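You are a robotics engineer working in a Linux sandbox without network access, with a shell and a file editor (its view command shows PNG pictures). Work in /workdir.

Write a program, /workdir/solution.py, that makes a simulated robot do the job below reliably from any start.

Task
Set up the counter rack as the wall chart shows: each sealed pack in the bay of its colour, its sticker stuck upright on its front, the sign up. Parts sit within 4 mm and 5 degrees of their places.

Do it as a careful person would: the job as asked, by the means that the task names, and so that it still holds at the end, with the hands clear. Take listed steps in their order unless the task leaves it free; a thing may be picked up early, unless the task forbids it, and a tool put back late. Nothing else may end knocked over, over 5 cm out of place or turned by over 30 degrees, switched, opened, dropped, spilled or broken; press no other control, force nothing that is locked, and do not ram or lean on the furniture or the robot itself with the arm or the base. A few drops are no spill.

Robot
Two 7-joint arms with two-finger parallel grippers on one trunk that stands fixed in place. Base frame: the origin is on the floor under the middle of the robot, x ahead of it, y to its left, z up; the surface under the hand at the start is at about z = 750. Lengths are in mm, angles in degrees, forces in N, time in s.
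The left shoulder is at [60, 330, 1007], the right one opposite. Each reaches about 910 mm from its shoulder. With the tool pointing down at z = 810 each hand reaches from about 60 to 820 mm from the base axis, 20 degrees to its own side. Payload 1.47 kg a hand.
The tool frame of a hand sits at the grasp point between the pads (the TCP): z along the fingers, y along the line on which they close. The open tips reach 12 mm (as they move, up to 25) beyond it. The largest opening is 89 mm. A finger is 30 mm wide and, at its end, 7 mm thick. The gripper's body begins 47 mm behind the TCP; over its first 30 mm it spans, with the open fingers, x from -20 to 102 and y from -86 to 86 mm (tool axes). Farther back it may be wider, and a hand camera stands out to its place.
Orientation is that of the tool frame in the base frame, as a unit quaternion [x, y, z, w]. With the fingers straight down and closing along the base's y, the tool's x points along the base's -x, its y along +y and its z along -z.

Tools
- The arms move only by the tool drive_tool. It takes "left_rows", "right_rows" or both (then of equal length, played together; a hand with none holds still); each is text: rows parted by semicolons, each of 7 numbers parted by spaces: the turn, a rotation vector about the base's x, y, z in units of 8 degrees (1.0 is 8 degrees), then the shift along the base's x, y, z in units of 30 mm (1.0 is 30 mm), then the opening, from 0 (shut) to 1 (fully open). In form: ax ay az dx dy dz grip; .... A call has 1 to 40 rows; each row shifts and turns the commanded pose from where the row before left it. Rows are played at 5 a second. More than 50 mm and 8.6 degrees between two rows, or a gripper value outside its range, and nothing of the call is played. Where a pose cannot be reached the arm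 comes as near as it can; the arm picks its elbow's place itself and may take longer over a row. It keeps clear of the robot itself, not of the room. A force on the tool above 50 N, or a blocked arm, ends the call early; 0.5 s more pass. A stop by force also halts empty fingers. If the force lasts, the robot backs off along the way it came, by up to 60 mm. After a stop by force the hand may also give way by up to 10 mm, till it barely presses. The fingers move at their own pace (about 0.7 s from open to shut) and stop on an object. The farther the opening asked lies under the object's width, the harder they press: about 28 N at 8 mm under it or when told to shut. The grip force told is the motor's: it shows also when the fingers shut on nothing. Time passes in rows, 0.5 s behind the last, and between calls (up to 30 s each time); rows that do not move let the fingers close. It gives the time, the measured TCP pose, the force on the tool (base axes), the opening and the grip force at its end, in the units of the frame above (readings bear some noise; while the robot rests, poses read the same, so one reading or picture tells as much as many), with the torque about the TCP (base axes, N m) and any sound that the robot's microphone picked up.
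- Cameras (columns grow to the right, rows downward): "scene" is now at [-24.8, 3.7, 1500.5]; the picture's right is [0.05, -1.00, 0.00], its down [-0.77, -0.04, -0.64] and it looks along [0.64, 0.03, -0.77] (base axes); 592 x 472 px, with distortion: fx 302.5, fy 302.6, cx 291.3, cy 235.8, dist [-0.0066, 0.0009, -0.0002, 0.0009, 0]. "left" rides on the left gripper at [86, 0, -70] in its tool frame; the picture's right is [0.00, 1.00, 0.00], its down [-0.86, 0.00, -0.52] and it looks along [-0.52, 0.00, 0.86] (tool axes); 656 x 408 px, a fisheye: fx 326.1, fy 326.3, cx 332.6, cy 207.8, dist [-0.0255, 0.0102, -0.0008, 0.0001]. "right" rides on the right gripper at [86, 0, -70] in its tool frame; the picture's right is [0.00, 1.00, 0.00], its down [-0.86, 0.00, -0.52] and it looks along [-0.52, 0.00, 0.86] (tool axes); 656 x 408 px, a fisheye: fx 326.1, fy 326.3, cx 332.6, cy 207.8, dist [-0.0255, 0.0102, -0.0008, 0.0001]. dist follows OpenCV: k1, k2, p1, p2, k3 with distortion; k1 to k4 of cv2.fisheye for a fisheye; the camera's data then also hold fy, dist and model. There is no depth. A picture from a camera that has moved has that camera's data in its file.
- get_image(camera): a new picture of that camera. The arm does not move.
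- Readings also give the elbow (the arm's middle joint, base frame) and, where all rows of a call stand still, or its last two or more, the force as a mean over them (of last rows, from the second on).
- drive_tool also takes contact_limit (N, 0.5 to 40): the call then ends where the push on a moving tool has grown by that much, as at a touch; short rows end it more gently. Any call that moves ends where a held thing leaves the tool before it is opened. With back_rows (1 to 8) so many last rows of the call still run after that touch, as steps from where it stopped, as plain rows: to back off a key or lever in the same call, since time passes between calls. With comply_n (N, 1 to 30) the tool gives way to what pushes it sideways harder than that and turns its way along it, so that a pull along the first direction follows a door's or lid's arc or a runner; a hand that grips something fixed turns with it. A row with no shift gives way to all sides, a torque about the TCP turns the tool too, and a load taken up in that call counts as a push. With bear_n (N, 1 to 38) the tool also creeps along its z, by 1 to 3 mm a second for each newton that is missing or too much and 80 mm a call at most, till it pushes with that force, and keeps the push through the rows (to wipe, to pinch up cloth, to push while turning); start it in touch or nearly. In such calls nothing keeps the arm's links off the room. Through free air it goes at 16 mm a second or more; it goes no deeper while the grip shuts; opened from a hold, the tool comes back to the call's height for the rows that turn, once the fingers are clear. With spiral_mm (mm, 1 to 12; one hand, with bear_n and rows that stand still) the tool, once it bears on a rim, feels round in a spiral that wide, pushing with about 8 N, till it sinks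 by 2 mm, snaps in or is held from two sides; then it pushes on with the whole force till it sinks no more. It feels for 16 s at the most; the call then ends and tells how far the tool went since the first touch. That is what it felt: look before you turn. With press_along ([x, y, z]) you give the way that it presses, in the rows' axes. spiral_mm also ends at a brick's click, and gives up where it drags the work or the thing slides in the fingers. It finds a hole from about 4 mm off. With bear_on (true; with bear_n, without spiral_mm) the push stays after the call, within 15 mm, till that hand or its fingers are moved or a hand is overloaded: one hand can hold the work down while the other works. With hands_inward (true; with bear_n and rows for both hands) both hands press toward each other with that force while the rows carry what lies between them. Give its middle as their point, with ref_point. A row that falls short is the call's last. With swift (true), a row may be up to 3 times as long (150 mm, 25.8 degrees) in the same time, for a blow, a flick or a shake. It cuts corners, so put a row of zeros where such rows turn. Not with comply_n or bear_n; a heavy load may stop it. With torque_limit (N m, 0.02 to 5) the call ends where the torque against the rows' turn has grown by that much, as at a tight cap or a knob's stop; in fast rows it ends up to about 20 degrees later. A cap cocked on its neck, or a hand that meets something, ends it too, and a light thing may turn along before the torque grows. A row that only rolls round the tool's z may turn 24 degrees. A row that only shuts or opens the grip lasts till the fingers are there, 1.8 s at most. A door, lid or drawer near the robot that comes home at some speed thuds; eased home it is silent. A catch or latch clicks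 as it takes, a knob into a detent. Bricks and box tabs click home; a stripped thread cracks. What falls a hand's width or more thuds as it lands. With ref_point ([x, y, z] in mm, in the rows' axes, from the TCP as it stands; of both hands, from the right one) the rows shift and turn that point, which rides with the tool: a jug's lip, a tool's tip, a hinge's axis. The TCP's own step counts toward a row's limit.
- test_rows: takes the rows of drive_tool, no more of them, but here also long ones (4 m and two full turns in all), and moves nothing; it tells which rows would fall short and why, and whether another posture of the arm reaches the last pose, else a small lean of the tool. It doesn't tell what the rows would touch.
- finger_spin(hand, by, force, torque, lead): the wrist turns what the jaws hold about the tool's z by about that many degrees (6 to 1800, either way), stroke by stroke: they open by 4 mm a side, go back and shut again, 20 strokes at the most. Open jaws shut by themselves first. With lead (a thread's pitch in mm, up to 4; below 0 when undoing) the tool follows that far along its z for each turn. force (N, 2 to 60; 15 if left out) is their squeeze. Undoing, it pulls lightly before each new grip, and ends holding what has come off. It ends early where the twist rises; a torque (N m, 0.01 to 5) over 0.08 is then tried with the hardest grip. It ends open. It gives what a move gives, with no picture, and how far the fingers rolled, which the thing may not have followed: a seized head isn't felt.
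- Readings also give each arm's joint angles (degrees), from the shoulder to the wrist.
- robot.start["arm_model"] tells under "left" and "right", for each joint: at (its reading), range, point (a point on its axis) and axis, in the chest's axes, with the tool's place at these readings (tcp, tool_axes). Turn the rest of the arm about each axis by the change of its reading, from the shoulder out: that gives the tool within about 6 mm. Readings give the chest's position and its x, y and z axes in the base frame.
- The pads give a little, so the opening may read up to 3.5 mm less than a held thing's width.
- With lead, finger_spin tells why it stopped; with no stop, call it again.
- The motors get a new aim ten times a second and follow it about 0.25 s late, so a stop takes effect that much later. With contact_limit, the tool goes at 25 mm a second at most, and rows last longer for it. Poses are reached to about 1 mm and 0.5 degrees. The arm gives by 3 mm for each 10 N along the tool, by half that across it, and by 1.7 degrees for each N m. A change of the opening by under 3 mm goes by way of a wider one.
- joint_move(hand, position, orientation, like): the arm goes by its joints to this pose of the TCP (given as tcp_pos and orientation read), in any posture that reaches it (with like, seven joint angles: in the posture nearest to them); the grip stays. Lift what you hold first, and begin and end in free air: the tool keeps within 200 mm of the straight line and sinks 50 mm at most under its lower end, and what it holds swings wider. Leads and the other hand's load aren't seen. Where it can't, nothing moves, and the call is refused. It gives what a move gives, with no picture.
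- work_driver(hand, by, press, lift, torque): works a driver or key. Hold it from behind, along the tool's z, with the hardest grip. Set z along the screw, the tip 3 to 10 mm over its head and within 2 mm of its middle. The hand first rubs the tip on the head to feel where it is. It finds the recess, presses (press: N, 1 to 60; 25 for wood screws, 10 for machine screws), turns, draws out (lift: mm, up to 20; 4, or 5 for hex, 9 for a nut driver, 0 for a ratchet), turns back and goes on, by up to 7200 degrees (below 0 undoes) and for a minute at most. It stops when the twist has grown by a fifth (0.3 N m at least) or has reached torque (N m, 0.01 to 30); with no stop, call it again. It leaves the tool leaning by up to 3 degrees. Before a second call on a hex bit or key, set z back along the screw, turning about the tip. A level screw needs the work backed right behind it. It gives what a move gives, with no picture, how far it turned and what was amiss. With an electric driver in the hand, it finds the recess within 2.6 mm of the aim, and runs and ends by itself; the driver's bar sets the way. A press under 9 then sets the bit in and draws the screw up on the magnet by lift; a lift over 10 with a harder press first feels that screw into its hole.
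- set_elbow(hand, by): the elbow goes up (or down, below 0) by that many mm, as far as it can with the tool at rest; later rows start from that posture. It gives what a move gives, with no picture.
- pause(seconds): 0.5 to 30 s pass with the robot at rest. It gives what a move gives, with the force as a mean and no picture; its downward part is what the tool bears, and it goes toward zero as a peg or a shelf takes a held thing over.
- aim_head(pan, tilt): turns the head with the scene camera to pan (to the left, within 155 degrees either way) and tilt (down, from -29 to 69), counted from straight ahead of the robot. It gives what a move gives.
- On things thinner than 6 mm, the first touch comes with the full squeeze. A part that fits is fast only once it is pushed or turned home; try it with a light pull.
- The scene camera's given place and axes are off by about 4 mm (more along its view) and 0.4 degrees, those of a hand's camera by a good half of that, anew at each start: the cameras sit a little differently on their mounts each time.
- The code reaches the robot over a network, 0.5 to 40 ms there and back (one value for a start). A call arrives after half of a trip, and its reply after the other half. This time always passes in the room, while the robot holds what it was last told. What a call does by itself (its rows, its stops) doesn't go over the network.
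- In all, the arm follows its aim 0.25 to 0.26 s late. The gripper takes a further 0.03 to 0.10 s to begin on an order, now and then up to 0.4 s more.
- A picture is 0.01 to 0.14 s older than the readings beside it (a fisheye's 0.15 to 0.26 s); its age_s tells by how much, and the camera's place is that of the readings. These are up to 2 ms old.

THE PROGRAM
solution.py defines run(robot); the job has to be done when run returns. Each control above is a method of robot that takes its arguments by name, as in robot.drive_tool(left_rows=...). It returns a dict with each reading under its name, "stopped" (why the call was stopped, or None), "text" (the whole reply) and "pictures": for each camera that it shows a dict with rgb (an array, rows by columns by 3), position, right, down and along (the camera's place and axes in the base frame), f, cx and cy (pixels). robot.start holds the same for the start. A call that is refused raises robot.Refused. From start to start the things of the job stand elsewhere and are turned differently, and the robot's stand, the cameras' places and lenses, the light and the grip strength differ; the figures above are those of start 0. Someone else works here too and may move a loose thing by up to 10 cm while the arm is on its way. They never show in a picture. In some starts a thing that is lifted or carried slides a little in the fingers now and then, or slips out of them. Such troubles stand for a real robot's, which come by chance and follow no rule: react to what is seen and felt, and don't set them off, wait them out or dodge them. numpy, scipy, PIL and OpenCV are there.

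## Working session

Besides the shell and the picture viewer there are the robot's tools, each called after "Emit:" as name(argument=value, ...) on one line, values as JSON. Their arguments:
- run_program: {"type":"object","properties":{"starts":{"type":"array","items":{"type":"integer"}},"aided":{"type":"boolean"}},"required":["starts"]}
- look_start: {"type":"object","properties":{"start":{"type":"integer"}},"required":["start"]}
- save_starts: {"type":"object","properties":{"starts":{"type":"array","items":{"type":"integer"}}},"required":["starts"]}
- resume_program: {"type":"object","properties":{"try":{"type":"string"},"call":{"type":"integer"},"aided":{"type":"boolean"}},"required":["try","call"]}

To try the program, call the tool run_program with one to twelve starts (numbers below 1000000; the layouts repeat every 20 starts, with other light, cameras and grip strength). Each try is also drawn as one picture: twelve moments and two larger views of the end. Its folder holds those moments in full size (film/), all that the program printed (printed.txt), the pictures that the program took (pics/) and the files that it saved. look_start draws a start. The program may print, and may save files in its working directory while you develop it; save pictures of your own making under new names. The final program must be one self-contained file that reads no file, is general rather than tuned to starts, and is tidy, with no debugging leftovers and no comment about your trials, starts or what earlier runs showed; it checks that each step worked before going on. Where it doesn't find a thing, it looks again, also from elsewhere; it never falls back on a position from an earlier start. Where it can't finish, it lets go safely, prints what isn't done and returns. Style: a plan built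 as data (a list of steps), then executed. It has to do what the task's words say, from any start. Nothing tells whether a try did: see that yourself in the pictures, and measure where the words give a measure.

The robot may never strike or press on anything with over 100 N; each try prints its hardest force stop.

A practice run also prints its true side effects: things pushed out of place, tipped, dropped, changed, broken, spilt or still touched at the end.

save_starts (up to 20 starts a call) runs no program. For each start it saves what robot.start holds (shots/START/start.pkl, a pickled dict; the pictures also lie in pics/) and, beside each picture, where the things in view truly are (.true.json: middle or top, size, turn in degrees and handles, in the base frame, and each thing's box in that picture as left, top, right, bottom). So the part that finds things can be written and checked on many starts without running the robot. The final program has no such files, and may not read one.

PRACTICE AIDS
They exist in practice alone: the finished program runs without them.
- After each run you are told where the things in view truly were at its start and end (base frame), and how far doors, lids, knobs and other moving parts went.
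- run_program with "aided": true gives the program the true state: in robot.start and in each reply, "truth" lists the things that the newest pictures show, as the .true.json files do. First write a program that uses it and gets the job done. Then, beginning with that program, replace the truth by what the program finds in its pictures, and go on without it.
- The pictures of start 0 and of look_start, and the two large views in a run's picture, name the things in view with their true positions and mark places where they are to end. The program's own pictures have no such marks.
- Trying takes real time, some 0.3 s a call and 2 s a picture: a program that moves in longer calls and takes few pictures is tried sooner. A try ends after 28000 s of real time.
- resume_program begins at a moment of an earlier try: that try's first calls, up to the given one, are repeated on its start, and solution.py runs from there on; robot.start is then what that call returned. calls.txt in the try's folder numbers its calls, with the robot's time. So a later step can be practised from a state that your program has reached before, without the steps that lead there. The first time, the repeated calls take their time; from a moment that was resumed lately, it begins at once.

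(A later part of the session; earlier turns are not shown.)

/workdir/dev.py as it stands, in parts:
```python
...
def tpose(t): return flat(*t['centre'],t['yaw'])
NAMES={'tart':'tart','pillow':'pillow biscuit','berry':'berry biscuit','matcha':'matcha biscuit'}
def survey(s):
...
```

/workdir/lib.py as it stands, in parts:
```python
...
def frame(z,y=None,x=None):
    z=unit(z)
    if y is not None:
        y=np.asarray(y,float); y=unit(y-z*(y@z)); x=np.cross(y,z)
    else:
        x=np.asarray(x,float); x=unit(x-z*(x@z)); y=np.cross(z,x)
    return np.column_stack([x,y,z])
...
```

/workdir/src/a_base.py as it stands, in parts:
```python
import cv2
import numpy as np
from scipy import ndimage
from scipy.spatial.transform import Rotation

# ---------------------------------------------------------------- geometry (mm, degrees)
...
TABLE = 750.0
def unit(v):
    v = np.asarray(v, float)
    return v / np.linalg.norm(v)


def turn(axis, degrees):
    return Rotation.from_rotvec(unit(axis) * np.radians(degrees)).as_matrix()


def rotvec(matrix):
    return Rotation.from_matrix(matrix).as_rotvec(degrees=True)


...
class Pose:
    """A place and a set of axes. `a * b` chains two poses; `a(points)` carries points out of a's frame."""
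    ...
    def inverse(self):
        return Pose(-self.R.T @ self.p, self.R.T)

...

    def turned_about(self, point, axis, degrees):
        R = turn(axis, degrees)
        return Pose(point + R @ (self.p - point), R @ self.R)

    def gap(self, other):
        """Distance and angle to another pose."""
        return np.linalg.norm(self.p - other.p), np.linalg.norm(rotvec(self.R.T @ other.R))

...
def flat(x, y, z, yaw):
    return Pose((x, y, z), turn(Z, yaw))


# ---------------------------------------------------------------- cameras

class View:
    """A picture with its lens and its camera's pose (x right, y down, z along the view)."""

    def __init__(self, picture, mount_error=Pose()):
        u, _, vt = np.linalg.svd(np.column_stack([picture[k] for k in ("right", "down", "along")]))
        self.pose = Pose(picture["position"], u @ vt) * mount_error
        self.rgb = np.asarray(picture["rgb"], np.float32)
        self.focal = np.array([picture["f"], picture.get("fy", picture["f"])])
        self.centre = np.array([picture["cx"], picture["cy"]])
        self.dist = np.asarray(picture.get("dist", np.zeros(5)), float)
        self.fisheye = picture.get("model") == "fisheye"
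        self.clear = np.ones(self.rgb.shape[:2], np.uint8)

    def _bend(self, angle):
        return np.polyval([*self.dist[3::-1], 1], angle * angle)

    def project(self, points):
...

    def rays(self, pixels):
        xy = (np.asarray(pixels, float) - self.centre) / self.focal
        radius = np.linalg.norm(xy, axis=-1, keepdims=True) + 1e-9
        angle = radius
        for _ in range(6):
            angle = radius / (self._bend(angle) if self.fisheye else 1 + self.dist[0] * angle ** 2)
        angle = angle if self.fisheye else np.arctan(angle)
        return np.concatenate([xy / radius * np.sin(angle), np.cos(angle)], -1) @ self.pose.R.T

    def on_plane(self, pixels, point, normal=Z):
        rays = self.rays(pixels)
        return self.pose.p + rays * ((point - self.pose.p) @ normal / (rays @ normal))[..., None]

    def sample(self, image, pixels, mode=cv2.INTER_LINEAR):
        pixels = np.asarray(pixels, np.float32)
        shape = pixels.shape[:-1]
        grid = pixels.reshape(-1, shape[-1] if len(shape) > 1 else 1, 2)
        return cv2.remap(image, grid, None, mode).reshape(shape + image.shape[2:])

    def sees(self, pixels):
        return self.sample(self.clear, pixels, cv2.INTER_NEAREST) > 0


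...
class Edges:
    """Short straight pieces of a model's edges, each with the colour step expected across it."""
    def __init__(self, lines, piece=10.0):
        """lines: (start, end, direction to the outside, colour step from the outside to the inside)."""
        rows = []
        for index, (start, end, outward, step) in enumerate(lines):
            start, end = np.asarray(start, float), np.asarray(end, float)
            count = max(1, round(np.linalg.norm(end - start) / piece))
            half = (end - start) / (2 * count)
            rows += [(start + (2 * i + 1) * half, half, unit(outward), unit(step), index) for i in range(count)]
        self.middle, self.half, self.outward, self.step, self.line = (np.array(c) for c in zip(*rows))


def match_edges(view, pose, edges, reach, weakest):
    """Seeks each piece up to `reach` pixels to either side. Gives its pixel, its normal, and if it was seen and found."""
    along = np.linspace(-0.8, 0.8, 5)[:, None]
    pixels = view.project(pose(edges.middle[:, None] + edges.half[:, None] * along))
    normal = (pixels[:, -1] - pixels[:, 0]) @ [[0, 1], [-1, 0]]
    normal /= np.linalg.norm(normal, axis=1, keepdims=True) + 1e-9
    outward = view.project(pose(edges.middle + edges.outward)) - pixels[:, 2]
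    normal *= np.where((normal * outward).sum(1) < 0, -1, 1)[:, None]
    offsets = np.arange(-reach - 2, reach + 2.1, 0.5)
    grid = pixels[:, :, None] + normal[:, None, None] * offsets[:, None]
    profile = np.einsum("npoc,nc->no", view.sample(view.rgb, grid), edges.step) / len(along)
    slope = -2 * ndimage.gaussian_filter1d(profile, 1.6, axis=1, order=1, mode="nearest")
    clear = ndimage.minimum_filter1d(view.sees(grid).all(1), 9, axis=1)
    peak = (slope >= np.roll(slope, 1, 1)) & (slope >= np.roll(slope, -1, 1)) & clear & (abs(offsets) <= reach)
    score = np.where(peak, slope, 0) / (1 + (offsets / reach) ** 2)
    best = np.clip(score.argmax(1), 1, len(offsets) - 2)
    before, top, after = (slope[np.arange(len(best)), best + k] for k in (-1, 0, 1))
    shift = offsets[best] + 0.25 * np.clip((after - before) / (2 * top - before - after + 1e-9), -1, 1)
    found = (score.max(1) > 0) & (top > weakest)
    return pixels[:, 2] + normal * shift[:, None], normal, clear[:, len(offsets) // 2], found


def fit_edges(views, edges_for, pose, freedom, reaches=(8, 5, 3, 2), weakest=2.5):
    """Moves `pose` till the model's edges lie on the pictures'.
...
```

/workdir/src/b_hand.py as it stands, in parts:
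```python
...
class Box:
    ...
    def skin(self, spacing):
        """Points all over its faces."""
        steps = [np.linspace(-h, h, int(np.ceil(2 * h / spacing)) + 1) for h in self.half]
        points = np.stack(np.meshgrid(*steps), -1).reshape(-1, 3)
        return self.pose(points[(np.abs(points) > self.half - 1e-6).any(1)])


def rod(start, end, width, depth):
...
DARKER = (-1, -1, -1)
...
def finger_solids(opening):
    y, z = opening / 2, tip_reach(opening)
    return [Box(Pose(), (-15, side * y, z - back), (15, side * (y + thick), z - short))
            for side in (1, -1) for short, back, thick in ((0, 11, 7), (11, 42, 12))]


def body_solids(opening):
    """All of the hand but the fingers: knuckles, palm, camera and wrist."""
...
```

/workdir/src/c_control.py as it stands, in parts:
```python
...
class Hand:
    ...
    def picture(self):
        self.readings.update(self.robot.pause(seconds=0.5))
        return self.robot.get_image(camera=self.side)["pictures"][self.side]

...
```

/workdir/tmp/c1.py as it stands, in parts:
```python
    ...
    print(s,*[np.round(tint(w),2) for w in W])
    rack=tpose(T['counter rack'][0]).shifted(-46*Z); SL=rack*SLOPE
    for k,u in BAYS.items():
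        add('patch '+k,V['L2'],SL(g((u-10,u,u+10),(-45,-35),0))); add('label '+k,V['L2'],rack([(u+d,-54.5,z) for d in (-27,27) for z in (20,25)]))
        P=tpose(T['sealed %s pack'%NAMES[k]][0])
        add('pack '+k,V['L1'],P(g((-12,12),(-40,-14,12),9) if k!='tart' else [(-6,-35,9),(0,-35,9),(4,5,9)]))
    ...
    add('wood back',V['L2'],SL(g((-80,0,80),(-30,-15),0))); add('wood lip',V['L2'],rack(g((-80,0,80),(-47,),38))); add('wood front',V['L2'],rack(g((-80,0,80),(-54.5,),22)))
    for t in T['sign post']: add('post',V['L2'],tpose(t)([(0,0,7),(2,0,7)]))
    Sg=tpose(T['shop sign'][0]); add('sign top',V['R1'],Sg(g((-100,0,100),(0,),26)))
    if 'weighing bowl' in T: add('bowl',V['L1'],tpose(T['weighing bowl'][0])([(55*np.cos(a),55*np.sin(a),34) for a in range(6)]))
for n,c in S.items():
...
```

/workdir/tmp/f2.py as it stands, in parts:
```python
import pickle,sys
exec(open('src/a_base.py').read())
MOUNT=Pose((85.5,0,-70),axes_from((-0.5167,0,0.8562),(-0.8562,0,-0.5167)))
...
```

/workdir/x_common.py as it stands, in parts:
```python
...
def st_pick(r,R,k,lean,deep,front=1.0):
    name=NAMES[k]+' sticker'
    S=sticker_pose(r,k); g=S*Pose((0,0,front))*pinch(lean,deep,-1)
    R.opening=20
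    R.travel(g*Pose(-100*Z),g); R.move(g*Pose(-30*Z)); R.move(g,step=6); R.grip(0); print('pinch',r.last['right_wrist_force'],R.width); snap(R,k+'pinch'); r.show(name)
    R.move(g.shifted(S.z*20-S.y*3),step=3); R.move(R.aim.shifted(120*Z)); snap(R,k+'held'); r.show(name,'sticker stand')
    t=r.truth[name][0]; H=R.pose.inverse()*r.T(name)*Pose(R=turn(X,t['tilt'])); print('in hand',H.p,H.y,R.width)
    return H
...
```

```bash
cd /workdir && ./py - <<'E'
import re
s=open('src/a_base.py').read()
s=s.replace('''import cv2
import numpy as np
from scipy import ndimage
from scipy.spatial.transform import Rotation
''','''import copy
from collections import namedtuple
from functools import cached_property

import cv2
import numpy as np
from scipy import ndimage
from scipy.spatial import ConvexHull
from scipy.spatial.transform import Rotation
''')
s=s.replace('''    def gap(self, other):
''','''    def toward(self, other, share):
        """That share of the straight way to another pose."""
        spin = Rotation.from_rotvec(share * rotvec(other.R @ self.R.T), degrees=True)
        return Pose(self.p + share * (other.p - self.p), spin.as_matrix() @ self.R)

    def gap(self, other):
''')
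s=s.replace('''    def turned_about(self, point, axis, degrees):
        R = turn(axis, degrees)
        return Pose(point + R @ (self.p - point), R @ self.R)

''','')
s=s.replace('''    return Pose((x, y, z), turn(Z, yaw))

''','''    return Pose((x, y, z), turn(Z, yaw))


def grid(xs, ys, zs):
    return np.stack(np.meshgrid(xs, ys, zs), -1).reshape(-1, 3).astype(float)


def between(poses, step, swing):
    """The poses on the straight ways from each of these to the next, at most `step` and `swing` apart."""
    way = []
    for start, end in zip(poses, poses[1:]):
        count = int(np.ceil(max(1, *np.divide(start.gap(end), (step, swing)))))
        way += [start.toward(end, k / count) for k in range(1, count + 1)]
    return way

''')
s=s.replace('''class View:
    """A picture with its lens and its camera's pose (x right, y down, z along the view)."""

    def __init__(self, picture, mount_error=Pose()):
''','''GREY = 128.0


def tint_of(rgb):
    """Brightness, red against green, and yellow against blue, on a log scale: a shadow changes only the first."""
    level = np.log((np.asarray(rgb, np.float32) + 10) / (GREY + 10))
    return np.stack([level.mean(-1), level[..., 0] - level[..., 1], level[..., :2].mean(-1) - level[..., 2]], -1)


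class View:
    """A picture with its lens and its camera's pose (x right, y down, z along the view).

    Its colours are scaled so that the table's colour, as this camera shows it, becomes a neutral grey."""

    def __init__(self, picture, mount_error=Pose(), table_colour=GREY):
''')
s=s.replace('''        self.rgb = np.asarray(picture["rgb"], np.float32)
''','''        self.rgb = (picture["rgb"] * (GREY / np.asarray(table_colour))).astype(np.float32)
''')
s=s.replace('''        self.clear = np.ones(self.rgb.shape[:2], np.uint8)
''','''        rows, columns = np.indices(self.rgb.shape[:2])
        off_centre = np.hypot(columns - self.centre[0], rows - self.centre[1]) / self.focal[0]
        self.clear = (off_centre < (1.04 if self.fisheye else np.inf)).astype(np.uint8)

    @cached_property
    def tint(self):
        return tint_of(cv2.GaussianBlur(self.rgb, (0, 0), 1.0))
''')
s=s.replace('''    def rays(self, pixels):
        xy = (np.asarray(pixels, float) - self.centre) / self.focal
        radius = np.linalg.norm(xy, axis=-1, keepdims=True) + 1e-9
        angle = radius
        for _ in range(6):
            angle = radius / (self._bend(angle) if self.fisheye else 1 + self.dist[0] * angle ** 2)
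        angle = angle if self.fisheye else np.arctan(angle)
        return np.concatenate([xy / radius * np.sin(angle), np.cos(angle)], -1) @ self.pose.R.T

    def on_plane(self, pixels, point, normal=Z):
        rays = self.rays(pixels)
        return self.pose.p + rays * ((point - self.pose.p) @ normal / (rays @ normal))[..., None]

''','')
s=s.replace('''        grid = pixels.reshape(-1, shape[-1] if len(shape) > 1 else 1, 2)
        return cv2.remap(image, grid, None, mode).reshape(shape + image.shape[2:])

    def sees(self, pixels):
        return self.sample(self.clear, pixels, cv2.INTER_NEAREST) > 0
''','''        sheet = pixels.reshape(-1, shape[-1], 2)
        return cv2.remap(image, sheet, None, mode).reshape(shape + image.shape[2:])

    def sees(self, pixels):
        return self.sample(self.clear, pixels, cv2.INTER_NEAREST) > 0

    def without(self, solids):
        """This view with all that these solids cover blanked out."""
        view = copy.copy(self)
        view.clear = self.clear.copy()
        for solid in solids:
            points = solid.skin(10)
            ahead = points - self.pose.p
            points = points[ahead @ self.pose.z > 0.35 * np.linalg.norm(ahead, axis=1)]
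            if len(points) > 2:
                outline = cv2.convexHull(np.round(self.project(points)).astype(np.int32))
                cv2.polylines(cv2.fillConvexPoly(view.clear, outline, 0), [outline], True, 0, 3)
        return view

    def table_colour(self):
        """The table is the bluest thing that covers much of the work area."""
        pixels = self.project(grid(np.arange(450, 760, 8), np.arange(-450, 260, 8), TABLE))
        colours = self.sample(self.rgb, pixels)[self.sees(pixels)]
        colours = colours[colours.min(1) > 0.5 * np.median(colours)]
        blueness = colours[:, 2] / colours[:, :2].mean(1)
        low, high = np.percentile(blueness, (45, 85))
        return np.median(colours[(blueness >= low) & (blueness <= high)], axis=0)
''')
s=s.replace('''    grid = pixels[:, :, None] + normal[:, None, None] * offsets[:, None]
    profile = np.einsum("npoc,nc->no", view.sample(view.rgb, grid), edges.step) / len(along)
''','''    strips = pixels[:, :, None] + normal[:, None, None] * offsets[:, None]
    profile = np.einsum("npoc,nc->no", view.sample(view.rgb, strips), edges.step) / len(along)
''').replace('view.sees(grid)','view.sees(strips)')
s=s.replace('''        for index, (start, end, outward, step) in enumerate(lines):''','''        for start, end, outward, step in lines:''').replace('unit(step), index)','unit(step))').replace('self.step, self.line =','self.step =')
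open('src/a_base.py','w').write(s)
s=open('src/b_hand.py').read()
s=s.replace('''        points = np.stack(np.meshgrid(*steps), -1).reshape(-1, 3)
        return self.pose(points[(np.abs(points) > self.half - 1e-6).any(1)])

''','''        points = grid(*steps)
        return self.pose(points[(np.abs(points) > self.half - 1e-6).any(1)])

    def outline(self, eye, step):
        """The lines of its outline as seen from the eye, for `Edges`."""
        eye, axes, lines = self.pose.inverse()(eye), np.eye(3), []
        for along in range(3):
            for first, second in ((1, 1), (1, -1), (-1, 1), (-1, -1)):
                normals = first * axes[along - 1], second * axes[along - 2]
                facing = [eye @ normal > self.half @ abs(normal) for normal in normals]
                if facing[0] != facing[1]:
                    middle, reach = self.half * sum(normals), (self.half[along] - 2) * axes[along]
                    lines.append((self.pose(middle - reach), self.pose(middle + reach), self.pose.R @ sum(normals), step))
        return lines


class Drum:
    """An upright cylinder that stands on the origin of its pose."""

    def __init__(self, pose, radius, height):
        self.pose, self.radius, self.height = pose, radius, height

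    def carried(self, pose):
        return Drum(pose * self.pose, self.radius, self.height)

    def distance(self, points):
        points = points - self.pose.p
        beyond = np.stack([np.hypot(points[:, 0], points[:, 1]) - self.radius, points[:, 2] - self.height], -1)
        return np.linalg.norm(np.maximum(beyond, 0), axis=-1) + np.minimum(beyond.max(-1), 0)

    def skin(self, spacing):
        return self.pose(np.vstack([ring(self.radius, z, int(7 * self.radius / spacing)) for z in (0, self.height)]))


def ring(radius, z, count):
    angles = np.linspace(0, 2 * np.pi, count, endpoint=False)
    return np.column_stack([radius * np.cos(angles), radius * np.sin(angles), np.full(count, z)])

''')
open('src/b_hand.py','w').write(s)
E
cat >> dev.py <<'E'
def _rays(self, pixels):
    xy = (np.asarray(pixels, float) - self.centre) / self.focal
    radius = np.linalg.norm(xy, axis=-1, keepdims=True) + 1e-9
    angle = radius
    for _ in range(6):
        angle = radius / (self._bend(angle) if self.fisheye else 1 + self.dist[0] * angle ** 2)
    angle = angle if self.fisheye else np.arctan(angle)
    return np.concatenate([xy / radius * np.sin(angle), np.cos(angle)], -1) @ self.pose.R.T
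View.rays=_rays
def rpose(rd,h): return Pose(rd[h+'_tcp_pos'],Rotation.from_quat(rd[h+'_orientation']).as_matrix())
def mkview(p,M,h,rd,W=GREY):
    v=View(p,M,W)
    if h=='scene': return v
    w=rd[h+'_grip_width']; return v.without([b.carried(rpose(rd,h)) for b in finger_solids(w)+body_solids(w)[:4]])
def sviews(s):
    o,T=survey(s); W={h:mkview(*o[t]).table_colour() for h,t in (('left','L2'),('right','R1'),('scene','S'))}
    return {t:mkview(*o[t],W[o[t][2]]) for t in o},T
E
mv src/c_control.py src/d_control.py
cat > src/c_things.py <<'E'


# ---------------------------------------------------------------- finding things by their colours

TABLE_TOP, WOOD, NAVY = (120, 120, 120), (98, 71, 40), (38, 49, 52)
LINER, WHITE = (141, 137, 97), (158, 155, 133)
BRIGHTER = (1, 1, 1)


def colour_step(outside, inside):
    """The step between two colours, less the part of it that a shadow on the outside would make as well."""
    return np.subtract(inside, outside) * 0.15 + inside - unit(outside) * (unit(outside) @ inside)


class Pattern:
    """Groups of points on and around a thing, each group with the colour expected there. The first is the thing's own."""

    def __init__(self, *groups):
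        self.points = np.vstack([points for points, _ in groups])
        index = np.concatenate([[k] * len(points) for k, (points, _) in enumerate(groups)])
        self.tint = tint_of([colour for _, colour in groups])[index]
        self.spread = (0.35, 0.06, 0.11) + np.abs(self.tint) * (0, 0.12, 0.15)
        self.shares = np.eye(len(groups))[index] / np.bincount(index)

    def likeness(self, views, points):
        """From 0 to 1, for each set of its points in the base frame. What no view shows counts as poor."""
        alike, shown = 0.05, 0.15
        for view in views:
            pixels = view.project(points)
            seen = view.sees(pixels)
            miss = view.sample(view.tint, pixels) - self.tint
            weight = seen * self.shares.sum(1) + 1e-9
            miss[..., 0] -= np.clip(np.average(miss[..., 0], -1, weight), -0.8, 0.5)[..., None]
            alike = alike + (np.exp(-0.5 * ((miss / self.spread) ** 2).sum(-1)) * seen) @ self.shares
            shown = shown + seen @ self.shares
        return np.exp(np.log(alike / shown).mean(-1))

    def rate(self, views, places, height):
        """The likeness at each place (x, y, yaw) on the table."""
        scores = []
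        for batch in np.array_split(places, len(places) // 4000 + 1):
            xy = (batch[:, :1] + 1j * batch[:, 1:2]) + np.exp(1j * np.radians(batch[:, 2:])) * (self.points @ (1, 1j, 0))
            scores.append(self.likeness(views, np.stack(np.broadcast_arrays(xy.real, xy.imag, height + self.points[:, 2]), -1)))
        return np.concatenate(scores)

    def search(self, views, area, height, spacing, yaws):
        """The likeliest poses within the area (low x, low y, high x, high y), best first, each with its likeness."""
        key = self.points[0]
        spots = grid(np.arange(area[0], area[2], spacing), np.arange(area[1], area[3], spacing), height + key[2])
        miss = np.full(len(spots), np.inf)
        for view in views:
            pixels = view.project(spots[:, None])
            off = np.linalg.norm((view.sample(view.tint, pixels)[:, 0] - self.tint[0]) / self.spread[0] * (0.6, 1, 1), axis=1)
            miss = np.where(view.sees(pixels)[:, 0], np.minimum(miss, off), miss)
        spots = spots[np.argsort(miss)[:min(1200, max(1, (miss < 1.8).sum()))]]
        places = np.vstack([(spots - turn(Z, yaw) @ key) * (1, 1, 0) + (0, 0, yaw) for yaw in yaws])
        scores, found = self.rate(views, places, height), []
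        for _ in range(4):
            place = places[scores.argmax()]
            scores[np.linalg.norm(places[:, :2] - place[:2], axis=1) < 25] = 0
            for size in (4, 4, 2, 2, 1, 1):
                around = place + size * grid(*[(0, -1, 1)] * 3) * (1, 1, 0.7)
                rated = self.rate(views, around, height)
                place = around[rated.argmax()]
            found.append((rated.max(), flat(*place[:2], height, place[2])))
        return sorted(found, key=lambda item: -item[0])


def border(x, y, z, count):
    """Points around a rectangle; x and y are its two bounds each."""
    return np.vstack([grid(np.linspace(*x, count[0] + 2)[1:-1], y, z), grid(x, np.linspace(*y, count[1] + 2)[1:-1], z)])


def rectangle(frame, x, y, step):
    """The lines around a rectangle in the xy plane of the frame, for `Edges`."""
    lines = [((x[0] + 2, y[k], 0), (x[1] - 2, y[k], 0), side * Y) for k, side in enumerate((-1, 1))]
    lines += [((x[k], y[0] + 2, 0), (x[k], y[1] - 2, 0), side * X) for k, side in enumerate((-1, 1))]
    return [(frame(start), frame(end), frame.R @ outward, step) for start, end, outward in lines]


# ---------------------------------------------------------------- the things of the job

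WORK_AREA = (270, -640, 860, 640)
Flavour = namedtuple("Flavour", "name ink filling")
FLAVOURS = (Flavour("tart", (70, 43, 25), (58, 51, 42)), Flavour("pillow", (146, 118, 32), (96, 83, 53)),
            Flavour("berry", (147, 76, 81), (114, 69, 71)), Flavour("matcha", (60, 92, 36), (88, 116, 55)))


class Thing:
    """Something that stands or lies on the table. Subclasses give its shape, colour pattern and edges."""
    height, spacing, yaws = 0.0, 5, range(0, 360, 10)
    least_likeness, least_fit, piece = 0.42, 0.5, 10.0
    pose, placed = None, False

    def solids(self):
        return [solid.carried(self.pose) for solid in self.shape] if self.pose else []

    def fit(self, views, pose, freedom=(8, 8, 0, 0, 0, 5), **options):
        """The pose near the given one that suits the edges in the views, and how well it does."""
        return fit_edges(views, lambda view, at: Edges(self.lines(at.inverse()(view.pose.p)), self.piece), pose, freedom, **options)

    def sightings(self, views, area):
        """All poses within the area where the views show such a thing, the likeliest first."""
        poses = []
        for likeness, pose in self.pattern.search(views, area, TABLE + self.height, self.spacing, self.yaws):
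            if likeness > self.least_likeness and all(pose.gap(other)[0] > 20 for other in poses):
                pose, fit = self.confirm(views, pose)
                poses += [pose] * int(fit > self.least_fit)
        return poses

    def confirm(self, views, pose):
        return self.fit(views, pose)


class Rack(Thing):
    """x runs along it to the right, y to its back. The backrest's frame has y up the slope and z out of it."""
    name, spacing, yaws, piece = "rack", 10, range(-150, -29, 6), 12.0
    backrest = Pose((0, 21.1, 92.5), turn(X, 60))
    fascia = Pose((0, -54.5, 22.3), turn(X, 90))
    bay_middles = (-120, -40, 40, 120)
    shape = [Box(Pose(), (-164, -58.5, 0), (164, 58.5, 12)), Box(backrest, (-164, -90, -5), (164, 0, 0)),
             Box(backrest, (-164, -90, 0), (164, -62, 34)), Box(Pose(), (-164, -55, 0), (164, -50, 31))]
    pattern = Pattern((backrest(grid((0, -80, 80, -156, 156), (-10, -30, -50), 0)), WOOD),
                      (grid(np.linspace(-156, 156, 12), -47, 38), WOOD),
                      (np.vstack([backrest(grid((-174, 174), (-10, -30, -50), 0)), grid((-150, -90, -30, 30, 90, 150), -72, 0)]), TABLE_TOP))

    def __init__(self):
        self.bays, self.filled = {}, set()

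    def read_bays(self, views):
        """Which flavour each bay's colour stands for."""
        misses = np.zeros((4, 4))
        for bay, middle in enumerate(self.bay_middles):
            points = (self.pose * self.backrest)(grid(middle + np.array([-12, 0, 12]), (-42, -30, -18), 0))
            for index, flavour in enumerate(FLAVOURS):
                misses[index, bay] = -Pattern((points, flavour.ink)).likeness(views, points[None])[0]
        if len(set(misses.argmin(1))) == 4:
            self.bays = {flavour: self.bay_middles[bay] for flavour, bay in zip(FLAVOURS, misses.argmin(1))}

    def lines(self, eye):
        wood = colour_step(TABLE_TOP, WOOD)
        lines = [line for line in Box(self.backrest, (-164, -50, -5), (164, 0, 0)).outline(eye, wood)
                 if line[2] @ self.backrest.y > -0.1 and line[2][0] * eye[0] < 170]
        lines.append(((-160, -58.5, 4), (160, -58.5, 4), -Y - Z, wood) if eye[1] < -60 else ((-160, -58.5, 12), (160, -58.5, 12), -Y, wood))
        for flavour, middle in self.bays.items():
            step = colour_step(WOOD, flavour.ink) if flavour.name != "tart" else (-1, -1, -0.5)
            if flavour not in self.filled:
                lines += rectangle(self.backrest, (middle - 22, middle + 22), (-55, -5), step)
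            if eye[1] < -54.5 - 0.3 * eye[2]:
                lines += rectangle(self.fascia, (middle - 30, middle + 30), (-8, 8), step)
        return lines

    def seat(self, flavour):
        """The pose of a pack that sits in its bay."""
        return self.pose * self.backrest * Pose((self.bays[flavour], -28.8, 13))


class Pack(Thing):
    """y runs to its sealed end, z out of its front."""
    height, yaws, least_fit, piece = 13.0, range(0, 360, 12), 0.4, 8.0
    shape = [Box(Pose(), (-28, -57, -13), (28, 34, 13)), Box(Pose(), (-28, 34, -6), (28, 57, 6))]
    seal = 45.5

    def __init__(self, flavour):
        self.flavour, self.name = flavour, f"{flavour.name} pack"
        if flavour.name == "tart":
            filling = np.vstack([ring(10, 8, 8) + (x, y, 0) for x, y in ((0, 5), (-7, -34), (7, -34))])
            self.rim = [(side * x, y, side * X) for side in (1, -1) for x, y in ((20.5, 5), (24.5, -34))]
            self.rim += [(0, 22.5, Y), (-7, -51.5, -Y), (7, -51.5, -Y)]
        else:
            filling = np.vstack([ring(7, 9, 4) + (x, y, 0) for x in (-12.5, 12.5) for y in (-14, 12, -40)])
            self.rim = [(side * 24.5, y, side * X) for side in (1, -1) for y in (12, -14, -40)]
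            self.rim += [(x, y, side * Y) for x in (-12.5, 12.5) for y, side in ((24, 1), (-52, -1))]
        self.pattern = Pattern((filling, flavour.filling), (border((-34, 34), (-62, 33), 0, (4, 6)), TABLE_TOP))

    def lines(self, eye):
        step, lines = DARKER if self.flavour.name == "tart" else colour_step(TABLE_TOP, self.flavour.filling), []
        for x, y, outward in self.rim:
            middle, reach = np.array([x, y, 9 if (eye - (x, y, 0)) @ outward < 0 else -10]), 4 * np.cross(outward, Z)
            lines.append((middle - reach, middle + reach, outward, step))
        return lines + rectangle(Pose(Z), (-26, 26), (self.seal - 1.5, self.seal + 1.5), BRIGHTER)[:2]

    def seal_contrast(self, views, pose):
        """How much brighter than the film on both sides of it the seal's line is."""
        contrast = 0
        for view in views:
            pixels = view.project(pose(grid(np.linspace(-22, 22, 12), self.seal + np.arange(-8, 9), 1)).reshape(17, 12, 3))
            level = view.sample(view.tint, pixels)[..., 0]
            ridge = np.where(view.sees(pixels).all(0), level[4:-4] - np.maximum(level[:-8], level[8:]), 0)
            contrast += np.clip(ridge, -0.05, 0.15).mean(1).max()
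        return contrast / len(views)

    def confirm(self, views, pose):
        both = [self.fit(views, at) for at in (pose, pose * flat(0, -28, 0, 180))]
        contrasts = [self.seal_contrast(views, at) for at, _ in both]
        return both[np.argmax(contrasts)] if max(contrasts) > 0.015 else (pose, 0)


class Post(Thing):
    """x runs along it."""
    name, height, yaws = "post", 7.0, range(0, 180, 4)
    shape = [Box(Pose(), (-85, -7, -7), (85, 7, 7))]
    pattern = Pattern((grid((0, *np.linspace(-78, 78, 14)), 0, 4), WOOD), (grid(np.linspace(-70, 70, 8), (-19, 19), 0), TABLE_TOP),
                      (grid((-95, 95), (-3, 3), 0), TABLE_TOP))

    def lines(self, eye):
        step = colour_step(TABLE_TOP, WOOD)
        sides = [line for line in Box(Pose(), (-80, -7, -7), (80, 7, 7)).outline(eye, step) if not line[2][0]]
        ends = []
        for side in (1, -1):
            beyond = side * eye[0] - 85
            x, z = (85, -4.5) if beyond > 0 else (85, 4.5) if -beyond < 1.8 * eye[2] else (80.5, 7)
            ends += [((side * x, -4, z), (side * x, 4, z), side * X, step)] * 3
        return sides + ends


class Sign(Thing):
    """x runs along it, z up."""
    name, height, spacing, yaws = "sign", 26.0, 7, range(0, 180, 4)
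    shape = [Box(Pose(), (-131.5, -11.5, -26), (131.5, 11.5, 26))]
    pattern = Pattern((grid((0, *np.linspace(-124, 124, 14)), (0, -7, 7), 26), NAVY), (border((-150, 150), (-40, 40), 0, (8, 2)), TABLE_TOP))

    def lines(self, eye):
        return self.shape[0].outline(eye, (-1, -0.6, -0.5))


class Stand(Thing):
    """Its origin lies under the middle of the row of stickers, which lie in the xy plane of the liner's frame."""
    name, spacing, yaws = "sticker stand", 6, range(-170, -9, 5)
    liner = Pose(55 * Z, turn(X, 60))
    shape = [Box(liner, (-102, -46, -6), (102, 6, 0)), Box(Pose(), (-102, -29, 0), (102, 29, 12))]
    pattern = Pattern((liner(grid((0, *np.linspace(-94, 94, 12)), (-30, -38), 0)), LINER), (liner(grid((-98, -50, 0, 50, 98), (-15, 0), 0)), LINER),
                      (liner(grid((-112, 112), (-35, -20, -5), 0)), TABLE_TOP))

    def lines(self, eye):
        bottom, top, *sides = rectangle(self.liner, (-101.5, 101.5), (-44, 6), colour_step(TABLE_TOP, LINER))
        return [(*bottom[:3], BRIGHTER)] + sides * 2


class Sticker(Thing):
    """x runs to the right of its print, y up, z out of its face."""
    shape, piece = [Box(Pose(), (-20, -22, -1), (20, 22, 1))], 8.0

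    def __init__(self, flavour):
        self.flavour, self.name, self.on_liner = flavour, f"{flavour.name} sticker", True
        self.pattern = Pattern((grid(np.linspace(-16, 16, 5), (0, 3), 0), flavour.ink), (grid(np.linspace(-14, 14, 5), (-7, -16.5), 0), WHITE))

    def lines(self, eye):
        lines = rectangle(Pose(), (-17.6, 17.6), (-18.6, -4.8), np.subtract(WHITE, self.flavour.ink))
        if self.on_liner:
            lines += rectangle(Pose(), (-20, 20), (-22, 22), np.subtract(self.flavour.ink, LINER))
        return lines

    def seek(self, views, poses):
        """The likeliest of the poses, and its likeness."""
        scores = self.pattern.likeness(views, np.array([pose(self.pattern.points) for pose in poses]))
        return poses[scores.argmax()], scores.max()


class Bowl(Thing):
    name, spacing, yaws, least_likeness = "bowl", 8, (0,), 0.55
    shape = [Drum(Pose(), 76, 68)]
    pattern = Pattern((np.vstack([(0, 0, 68), ring(40, 68, 8), ring(68, 68, 20)]), WHITE), (ring(90, 68, 20), TABLE_TOP))

    def lines(self, eye):
        return [(point - np.cross(point, Z) / 20, point + np.cross(point, Z) / 20, point * (1, 1, 0), np.subtract(WHITE, TABLE_TOP))
                for point in ring(75, 68, 24)]
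E
cat > tmp/p1.py <<'E'
exec(open('dev.py').read())
import time
def err(p,t,sym=360,dz=0):
    q=tpose(t); d=q.inverse()(p.p)[:2]; y=(np.degrees(np.arctan2(p.x[1],p.x[0]))-t['yaw']+sym/2)%sym-sym/2
    return '(%.1f %.1f %.1f)'%(*d,y)
def rep(th,views,T,name,sym=360,n=1):
    t0=time.time(); c=th.pattern.search(views,WORK_AREA,TABLE+th.height,th.spacing,th.yaws); o=[]
    for k,(l,p) in enumerate(c[:n+1]):
        q,f=th.confirm(views,p); ts=T.get(name,[])
        t=min(ts,key=lambda t:np.linalg.norm(q.p[:2]-t['centre'][:2])) if ts else None
        o.append('%.2f/%.2f%s'%(l,f,err(q,t,sym) if t and k<n else ''))
    print('  %-8s'%th.name[:8],*o,end=''); return th.confirm(views,c[0][1])[0]
for s in map(int,sys.argv[1:]):
    V,T=sviews(s); vs=[V[t] for t in ('L1','L2','R1')]; t0=time.time(); print(s)
    rack=Rack(); rack.pose=rep(rack,vs,T,'counter rack'); rack.read_bays(vs); print(' ',list(rack.bays.values()),end=' ')
    for v in (vs,vs[:1],vs[1:2],vs[2:]):
        p,f=rack.fit(v,rack.pose); print('%.2f'%f,err(p,T['counter rack'][0]),end=' ')
    print()
    ws=[v.without(rack.solids()) for v in vs]
    for fl in FLAVOURS: rep(Pack(fl),ws,T,'sealed %s pack'%NAMES[fl.name])
    print()
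    rep(Post(),ws,T,'sign post',1e-9,2); rep(Sign(),ws,T,'shop sign',180); st=Stand(); st.pose=rep(st,ws,T,'sticker stand'); rep(Bowl(),ws,T,'weighing bowl',1e-9); print()
    for fl in FLAVOURS:
        k=Sticker(fl); p,l=k.seek(ws[2:],[st.pose*st.liner*Pose((x,y,0)) for x in range(-90,91,2) for y in (-3,0,3)])
        p,f=k.fit(ws[2:],p,(4,4,0,0,0,0)); print('  %s %.2f/%.2f'%(fl.name,l,f),(p.p-T[NAMES[fl.name]+' sticker'][0]['centre']).round(1),end='')
    print('  %.1fs'%(time.time()-t0))
E
./py tmp/p1.py 20 21 23 24 28
```

```text
20
  rack     0.78/0.88(1.8 -1.1 -0.3) 0.62/0.68  [-120, -40, 40, 120] 0.87 (2.4 -0.9 -0.3) 0.93 (2.4 -0.6 -0.2) 0.90 (2.6 -0.6 -0.3) 0.87 (2.9 -2.0 -0.1) 
  tart pac 0.81/0.84(4.1 3.8 -1.6) 0.77/0.82  pillow p 0.74/0.86(1.8 3.6 -0.2) 0.74/0.86  berry pa 0.73/0.91(-0.3 3.4 -0.2) 0.73/0.91  matcha p 0.72/0.90(1.7 4.4 -0.1) 0.71/0.90
  post     0.78/1.00(2.2 1.0 0.0) 0.71/1.00(2.2 1.0 0.0) 0.66/1.00  sign     0.72/0.99(2.6 -0.6 0.3) 0.71/0.99  sticker  0.74/1.00(1.6 -1.3 -0.2) 0.65/0.56  bowl     0.74/0.22(458.3 91.2 0.0) 0.72/0.15
  tart 0.79/1.00 [-1.2 -1.6  0.1]  pillow 0.70/0.96 [-0.7 -1.   0.4]  berry 0.58/1.00 [-1.4 -2.  -0. ]  matcha 0.73/1.00 [-0.9 -1.2  0.3]  10.5s
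21
  rack     0.75/0.86(0.1 -0.5 0.3) 0.62/0.64  [-120, -40, 40, 120] 0.89 (1.2 -0.1 0.3) 0.97 (-0.4 -1.4 0.2) 0.97 (1.3 0.3 0.1) 0.93 (1.7 -0.2 0.4) 
  tart pac 0.75/0.84(3.0 1.8 -0.7) 0.72/0.84  pillow p 0.74/0.85(-0.7 1.1 -0.8) 0.73/0.85  berry pa 0.69/0.80(2.3 -0.4 -0.3) 0.69/0.80  matcha p 0.78/0.96(0.5 2.6 -0.1) 0.78/0.96
  post     0.70/0.85(0.2 0.8 0.0) 0.70/0.96(0.3 0.7 0.0) 0.62/0.64  sign     0.76/0.81(0.5 0.9 -0.1) 0.74/0.81  sticker  0.67/0.86(1.0 -1.1 -0.3) 0.58/0.56  bowl     0.70/0.98(2.4 0.6 -0.0) 0.69/0.20
  tart 0.82/1.00 [-0.  -0.8  0.3]  pillow 0.67/0.93 [-0.1 -0.7  1.4]  berry 0.59/0.96 [-0.1 -1.5 -0.5]  matcha 0.73/0.93 [ 0.  -1.3  1. ]  9.4s
23
  rack     0.82/0.57(-1.3 0.5 -0.2) 0.68/0.39  [-120, -40, 40, 120] 0.68 (0.3 0.7 -0.2) 0.83 (-0.8 0.7 -0.1) 0.83 (0.4 1.0 -0.1) 0.82 (2.5 -1.5 -0.2) 
  tart pac 0.81/0.85(2.9 0.4 -1.3) 0.79/0.85  pillow p 0.76/0.74(-0.4 -0.1 -0.2) 0.76/0.74  berry pa 0.69/0.82(1.9 0.1 0.5) 0.68/0.82  matcha p 0.81/0.88(-0.5 0.9 0.3) 0.81/0.88
  post     0.83/0.63(-0.8 1.5 -0.0) 0.73/0.71(-1.0 1.3 -0.0) 0.67/0.63  sign     0.77/0.92(-0.1 -0.6 0.0) 0.76/0.92  sticker  0.76/0.71(0.5 -0.8 -0.6) 0.63/0.55  bowl     0.76/0.83(0.8 0.7 -0.0) 0.73/0.20
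  tart 0.69/1.00 [-1.6 -0.6 -1. ]  pillow 0.75/0.93 [-2.3 -0.8 -0.5]  berry 0.56/0.96 [-0.8  0.1 -1.5]  matcha 0.70/0.89 [-1.4 -0.1 -0.7]  10.1s
24
  rack     0.73/0.90(1.2 0.8 -0.0) 0.60/0.71  [-120, -40, 40, 120] 0.87 (0.9 1.0 0.0) 0.90 (1.0 1.1 0.0) 0.88 (0.9 1.3 0.0) 0.84 (2.1 -0.3 -0.1) 
  tart pac 0.74/0.86(2.5 2.1 -0.7) 0.72/0.73  pillow p 0.68/0.91(-0.5 2.9 0.1) 0.67/0.91  berry pa 0.67/0.82(-1.2 1.4 0.3) 0.67/0.82  matcha p 0.64/0.00(2.6 -27.5 -178.4) 0.64/0.00
  post     0.79/1.00(-0.6 2.4 0.0) 0.76/1.00(0.0 2.7 0.0) 0.71/0.74  sign     0.58/0.79(1.3 1.6 0.2) 0.57/0.50  sticker  0.84/1.00(1.1 1.4 0.3) 0.64/0.54  bowl     0.66/1.00 0.66/0.18
  tart 0.77/1.00 [ 1.3 -0.9 -0.2]  pillow 0.72/0.93 [ 1.1 -1.4 -0.7]  berry 0.57/0.96 [ 0.3 -1.1 -0.3]  matcha 0.66/1.00 [ 1.2 -1.  -0.4]  10.0s
28
  rack     0.79/0.68(-0.6 0.6 -0.1) 0.64/0.54  [-120, -40, 40, 120] 0.68 (-1.3 0.9 -0.1) 0.85 (-1.7 1.4 -0.2) 0.89 (-0.9 0.7 -0.2) 0.87 (-0.4 -2.6 -0.7) 
  tart pac 0.76/0.81(3.3 0.3 -0.6) 0.73/0.00  pillow p 0.73/0.94(-0.0 0.1 0.8) 0.73/0.94  berry pa 0.73/0.92(0.7 0.1 -0.5) 0.73/0.92  matcha p 0.74/0.88(0.8 0.0 -0.1) 0.74/0.88
  post     0.81/0.72(-1.0 0.7 -0.0) 0.79/0.72(-1.0 0.9 0.0) 0.73/0.72  sign     0.77/0.57(-1.4 -1.2 -0.8) 0.76/0.58  sticker  0.86/0.53(0.3 -0.9 -0.8) 0.81/0.54  bowl     0.71/0.98(-0.6 0.5 0.0) 0.68/0.23
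  tart 0.82/1.00 [-2.3 -0.4 -2.3]  pillow 0.67/1.00 [-3.1 -0.  -1.6]  berry 0.58/1.00 [-1.3  0.1 -2.6]  matcha 0.70/1.00 [-2.2  0.3 -1.9]  10.0s
```

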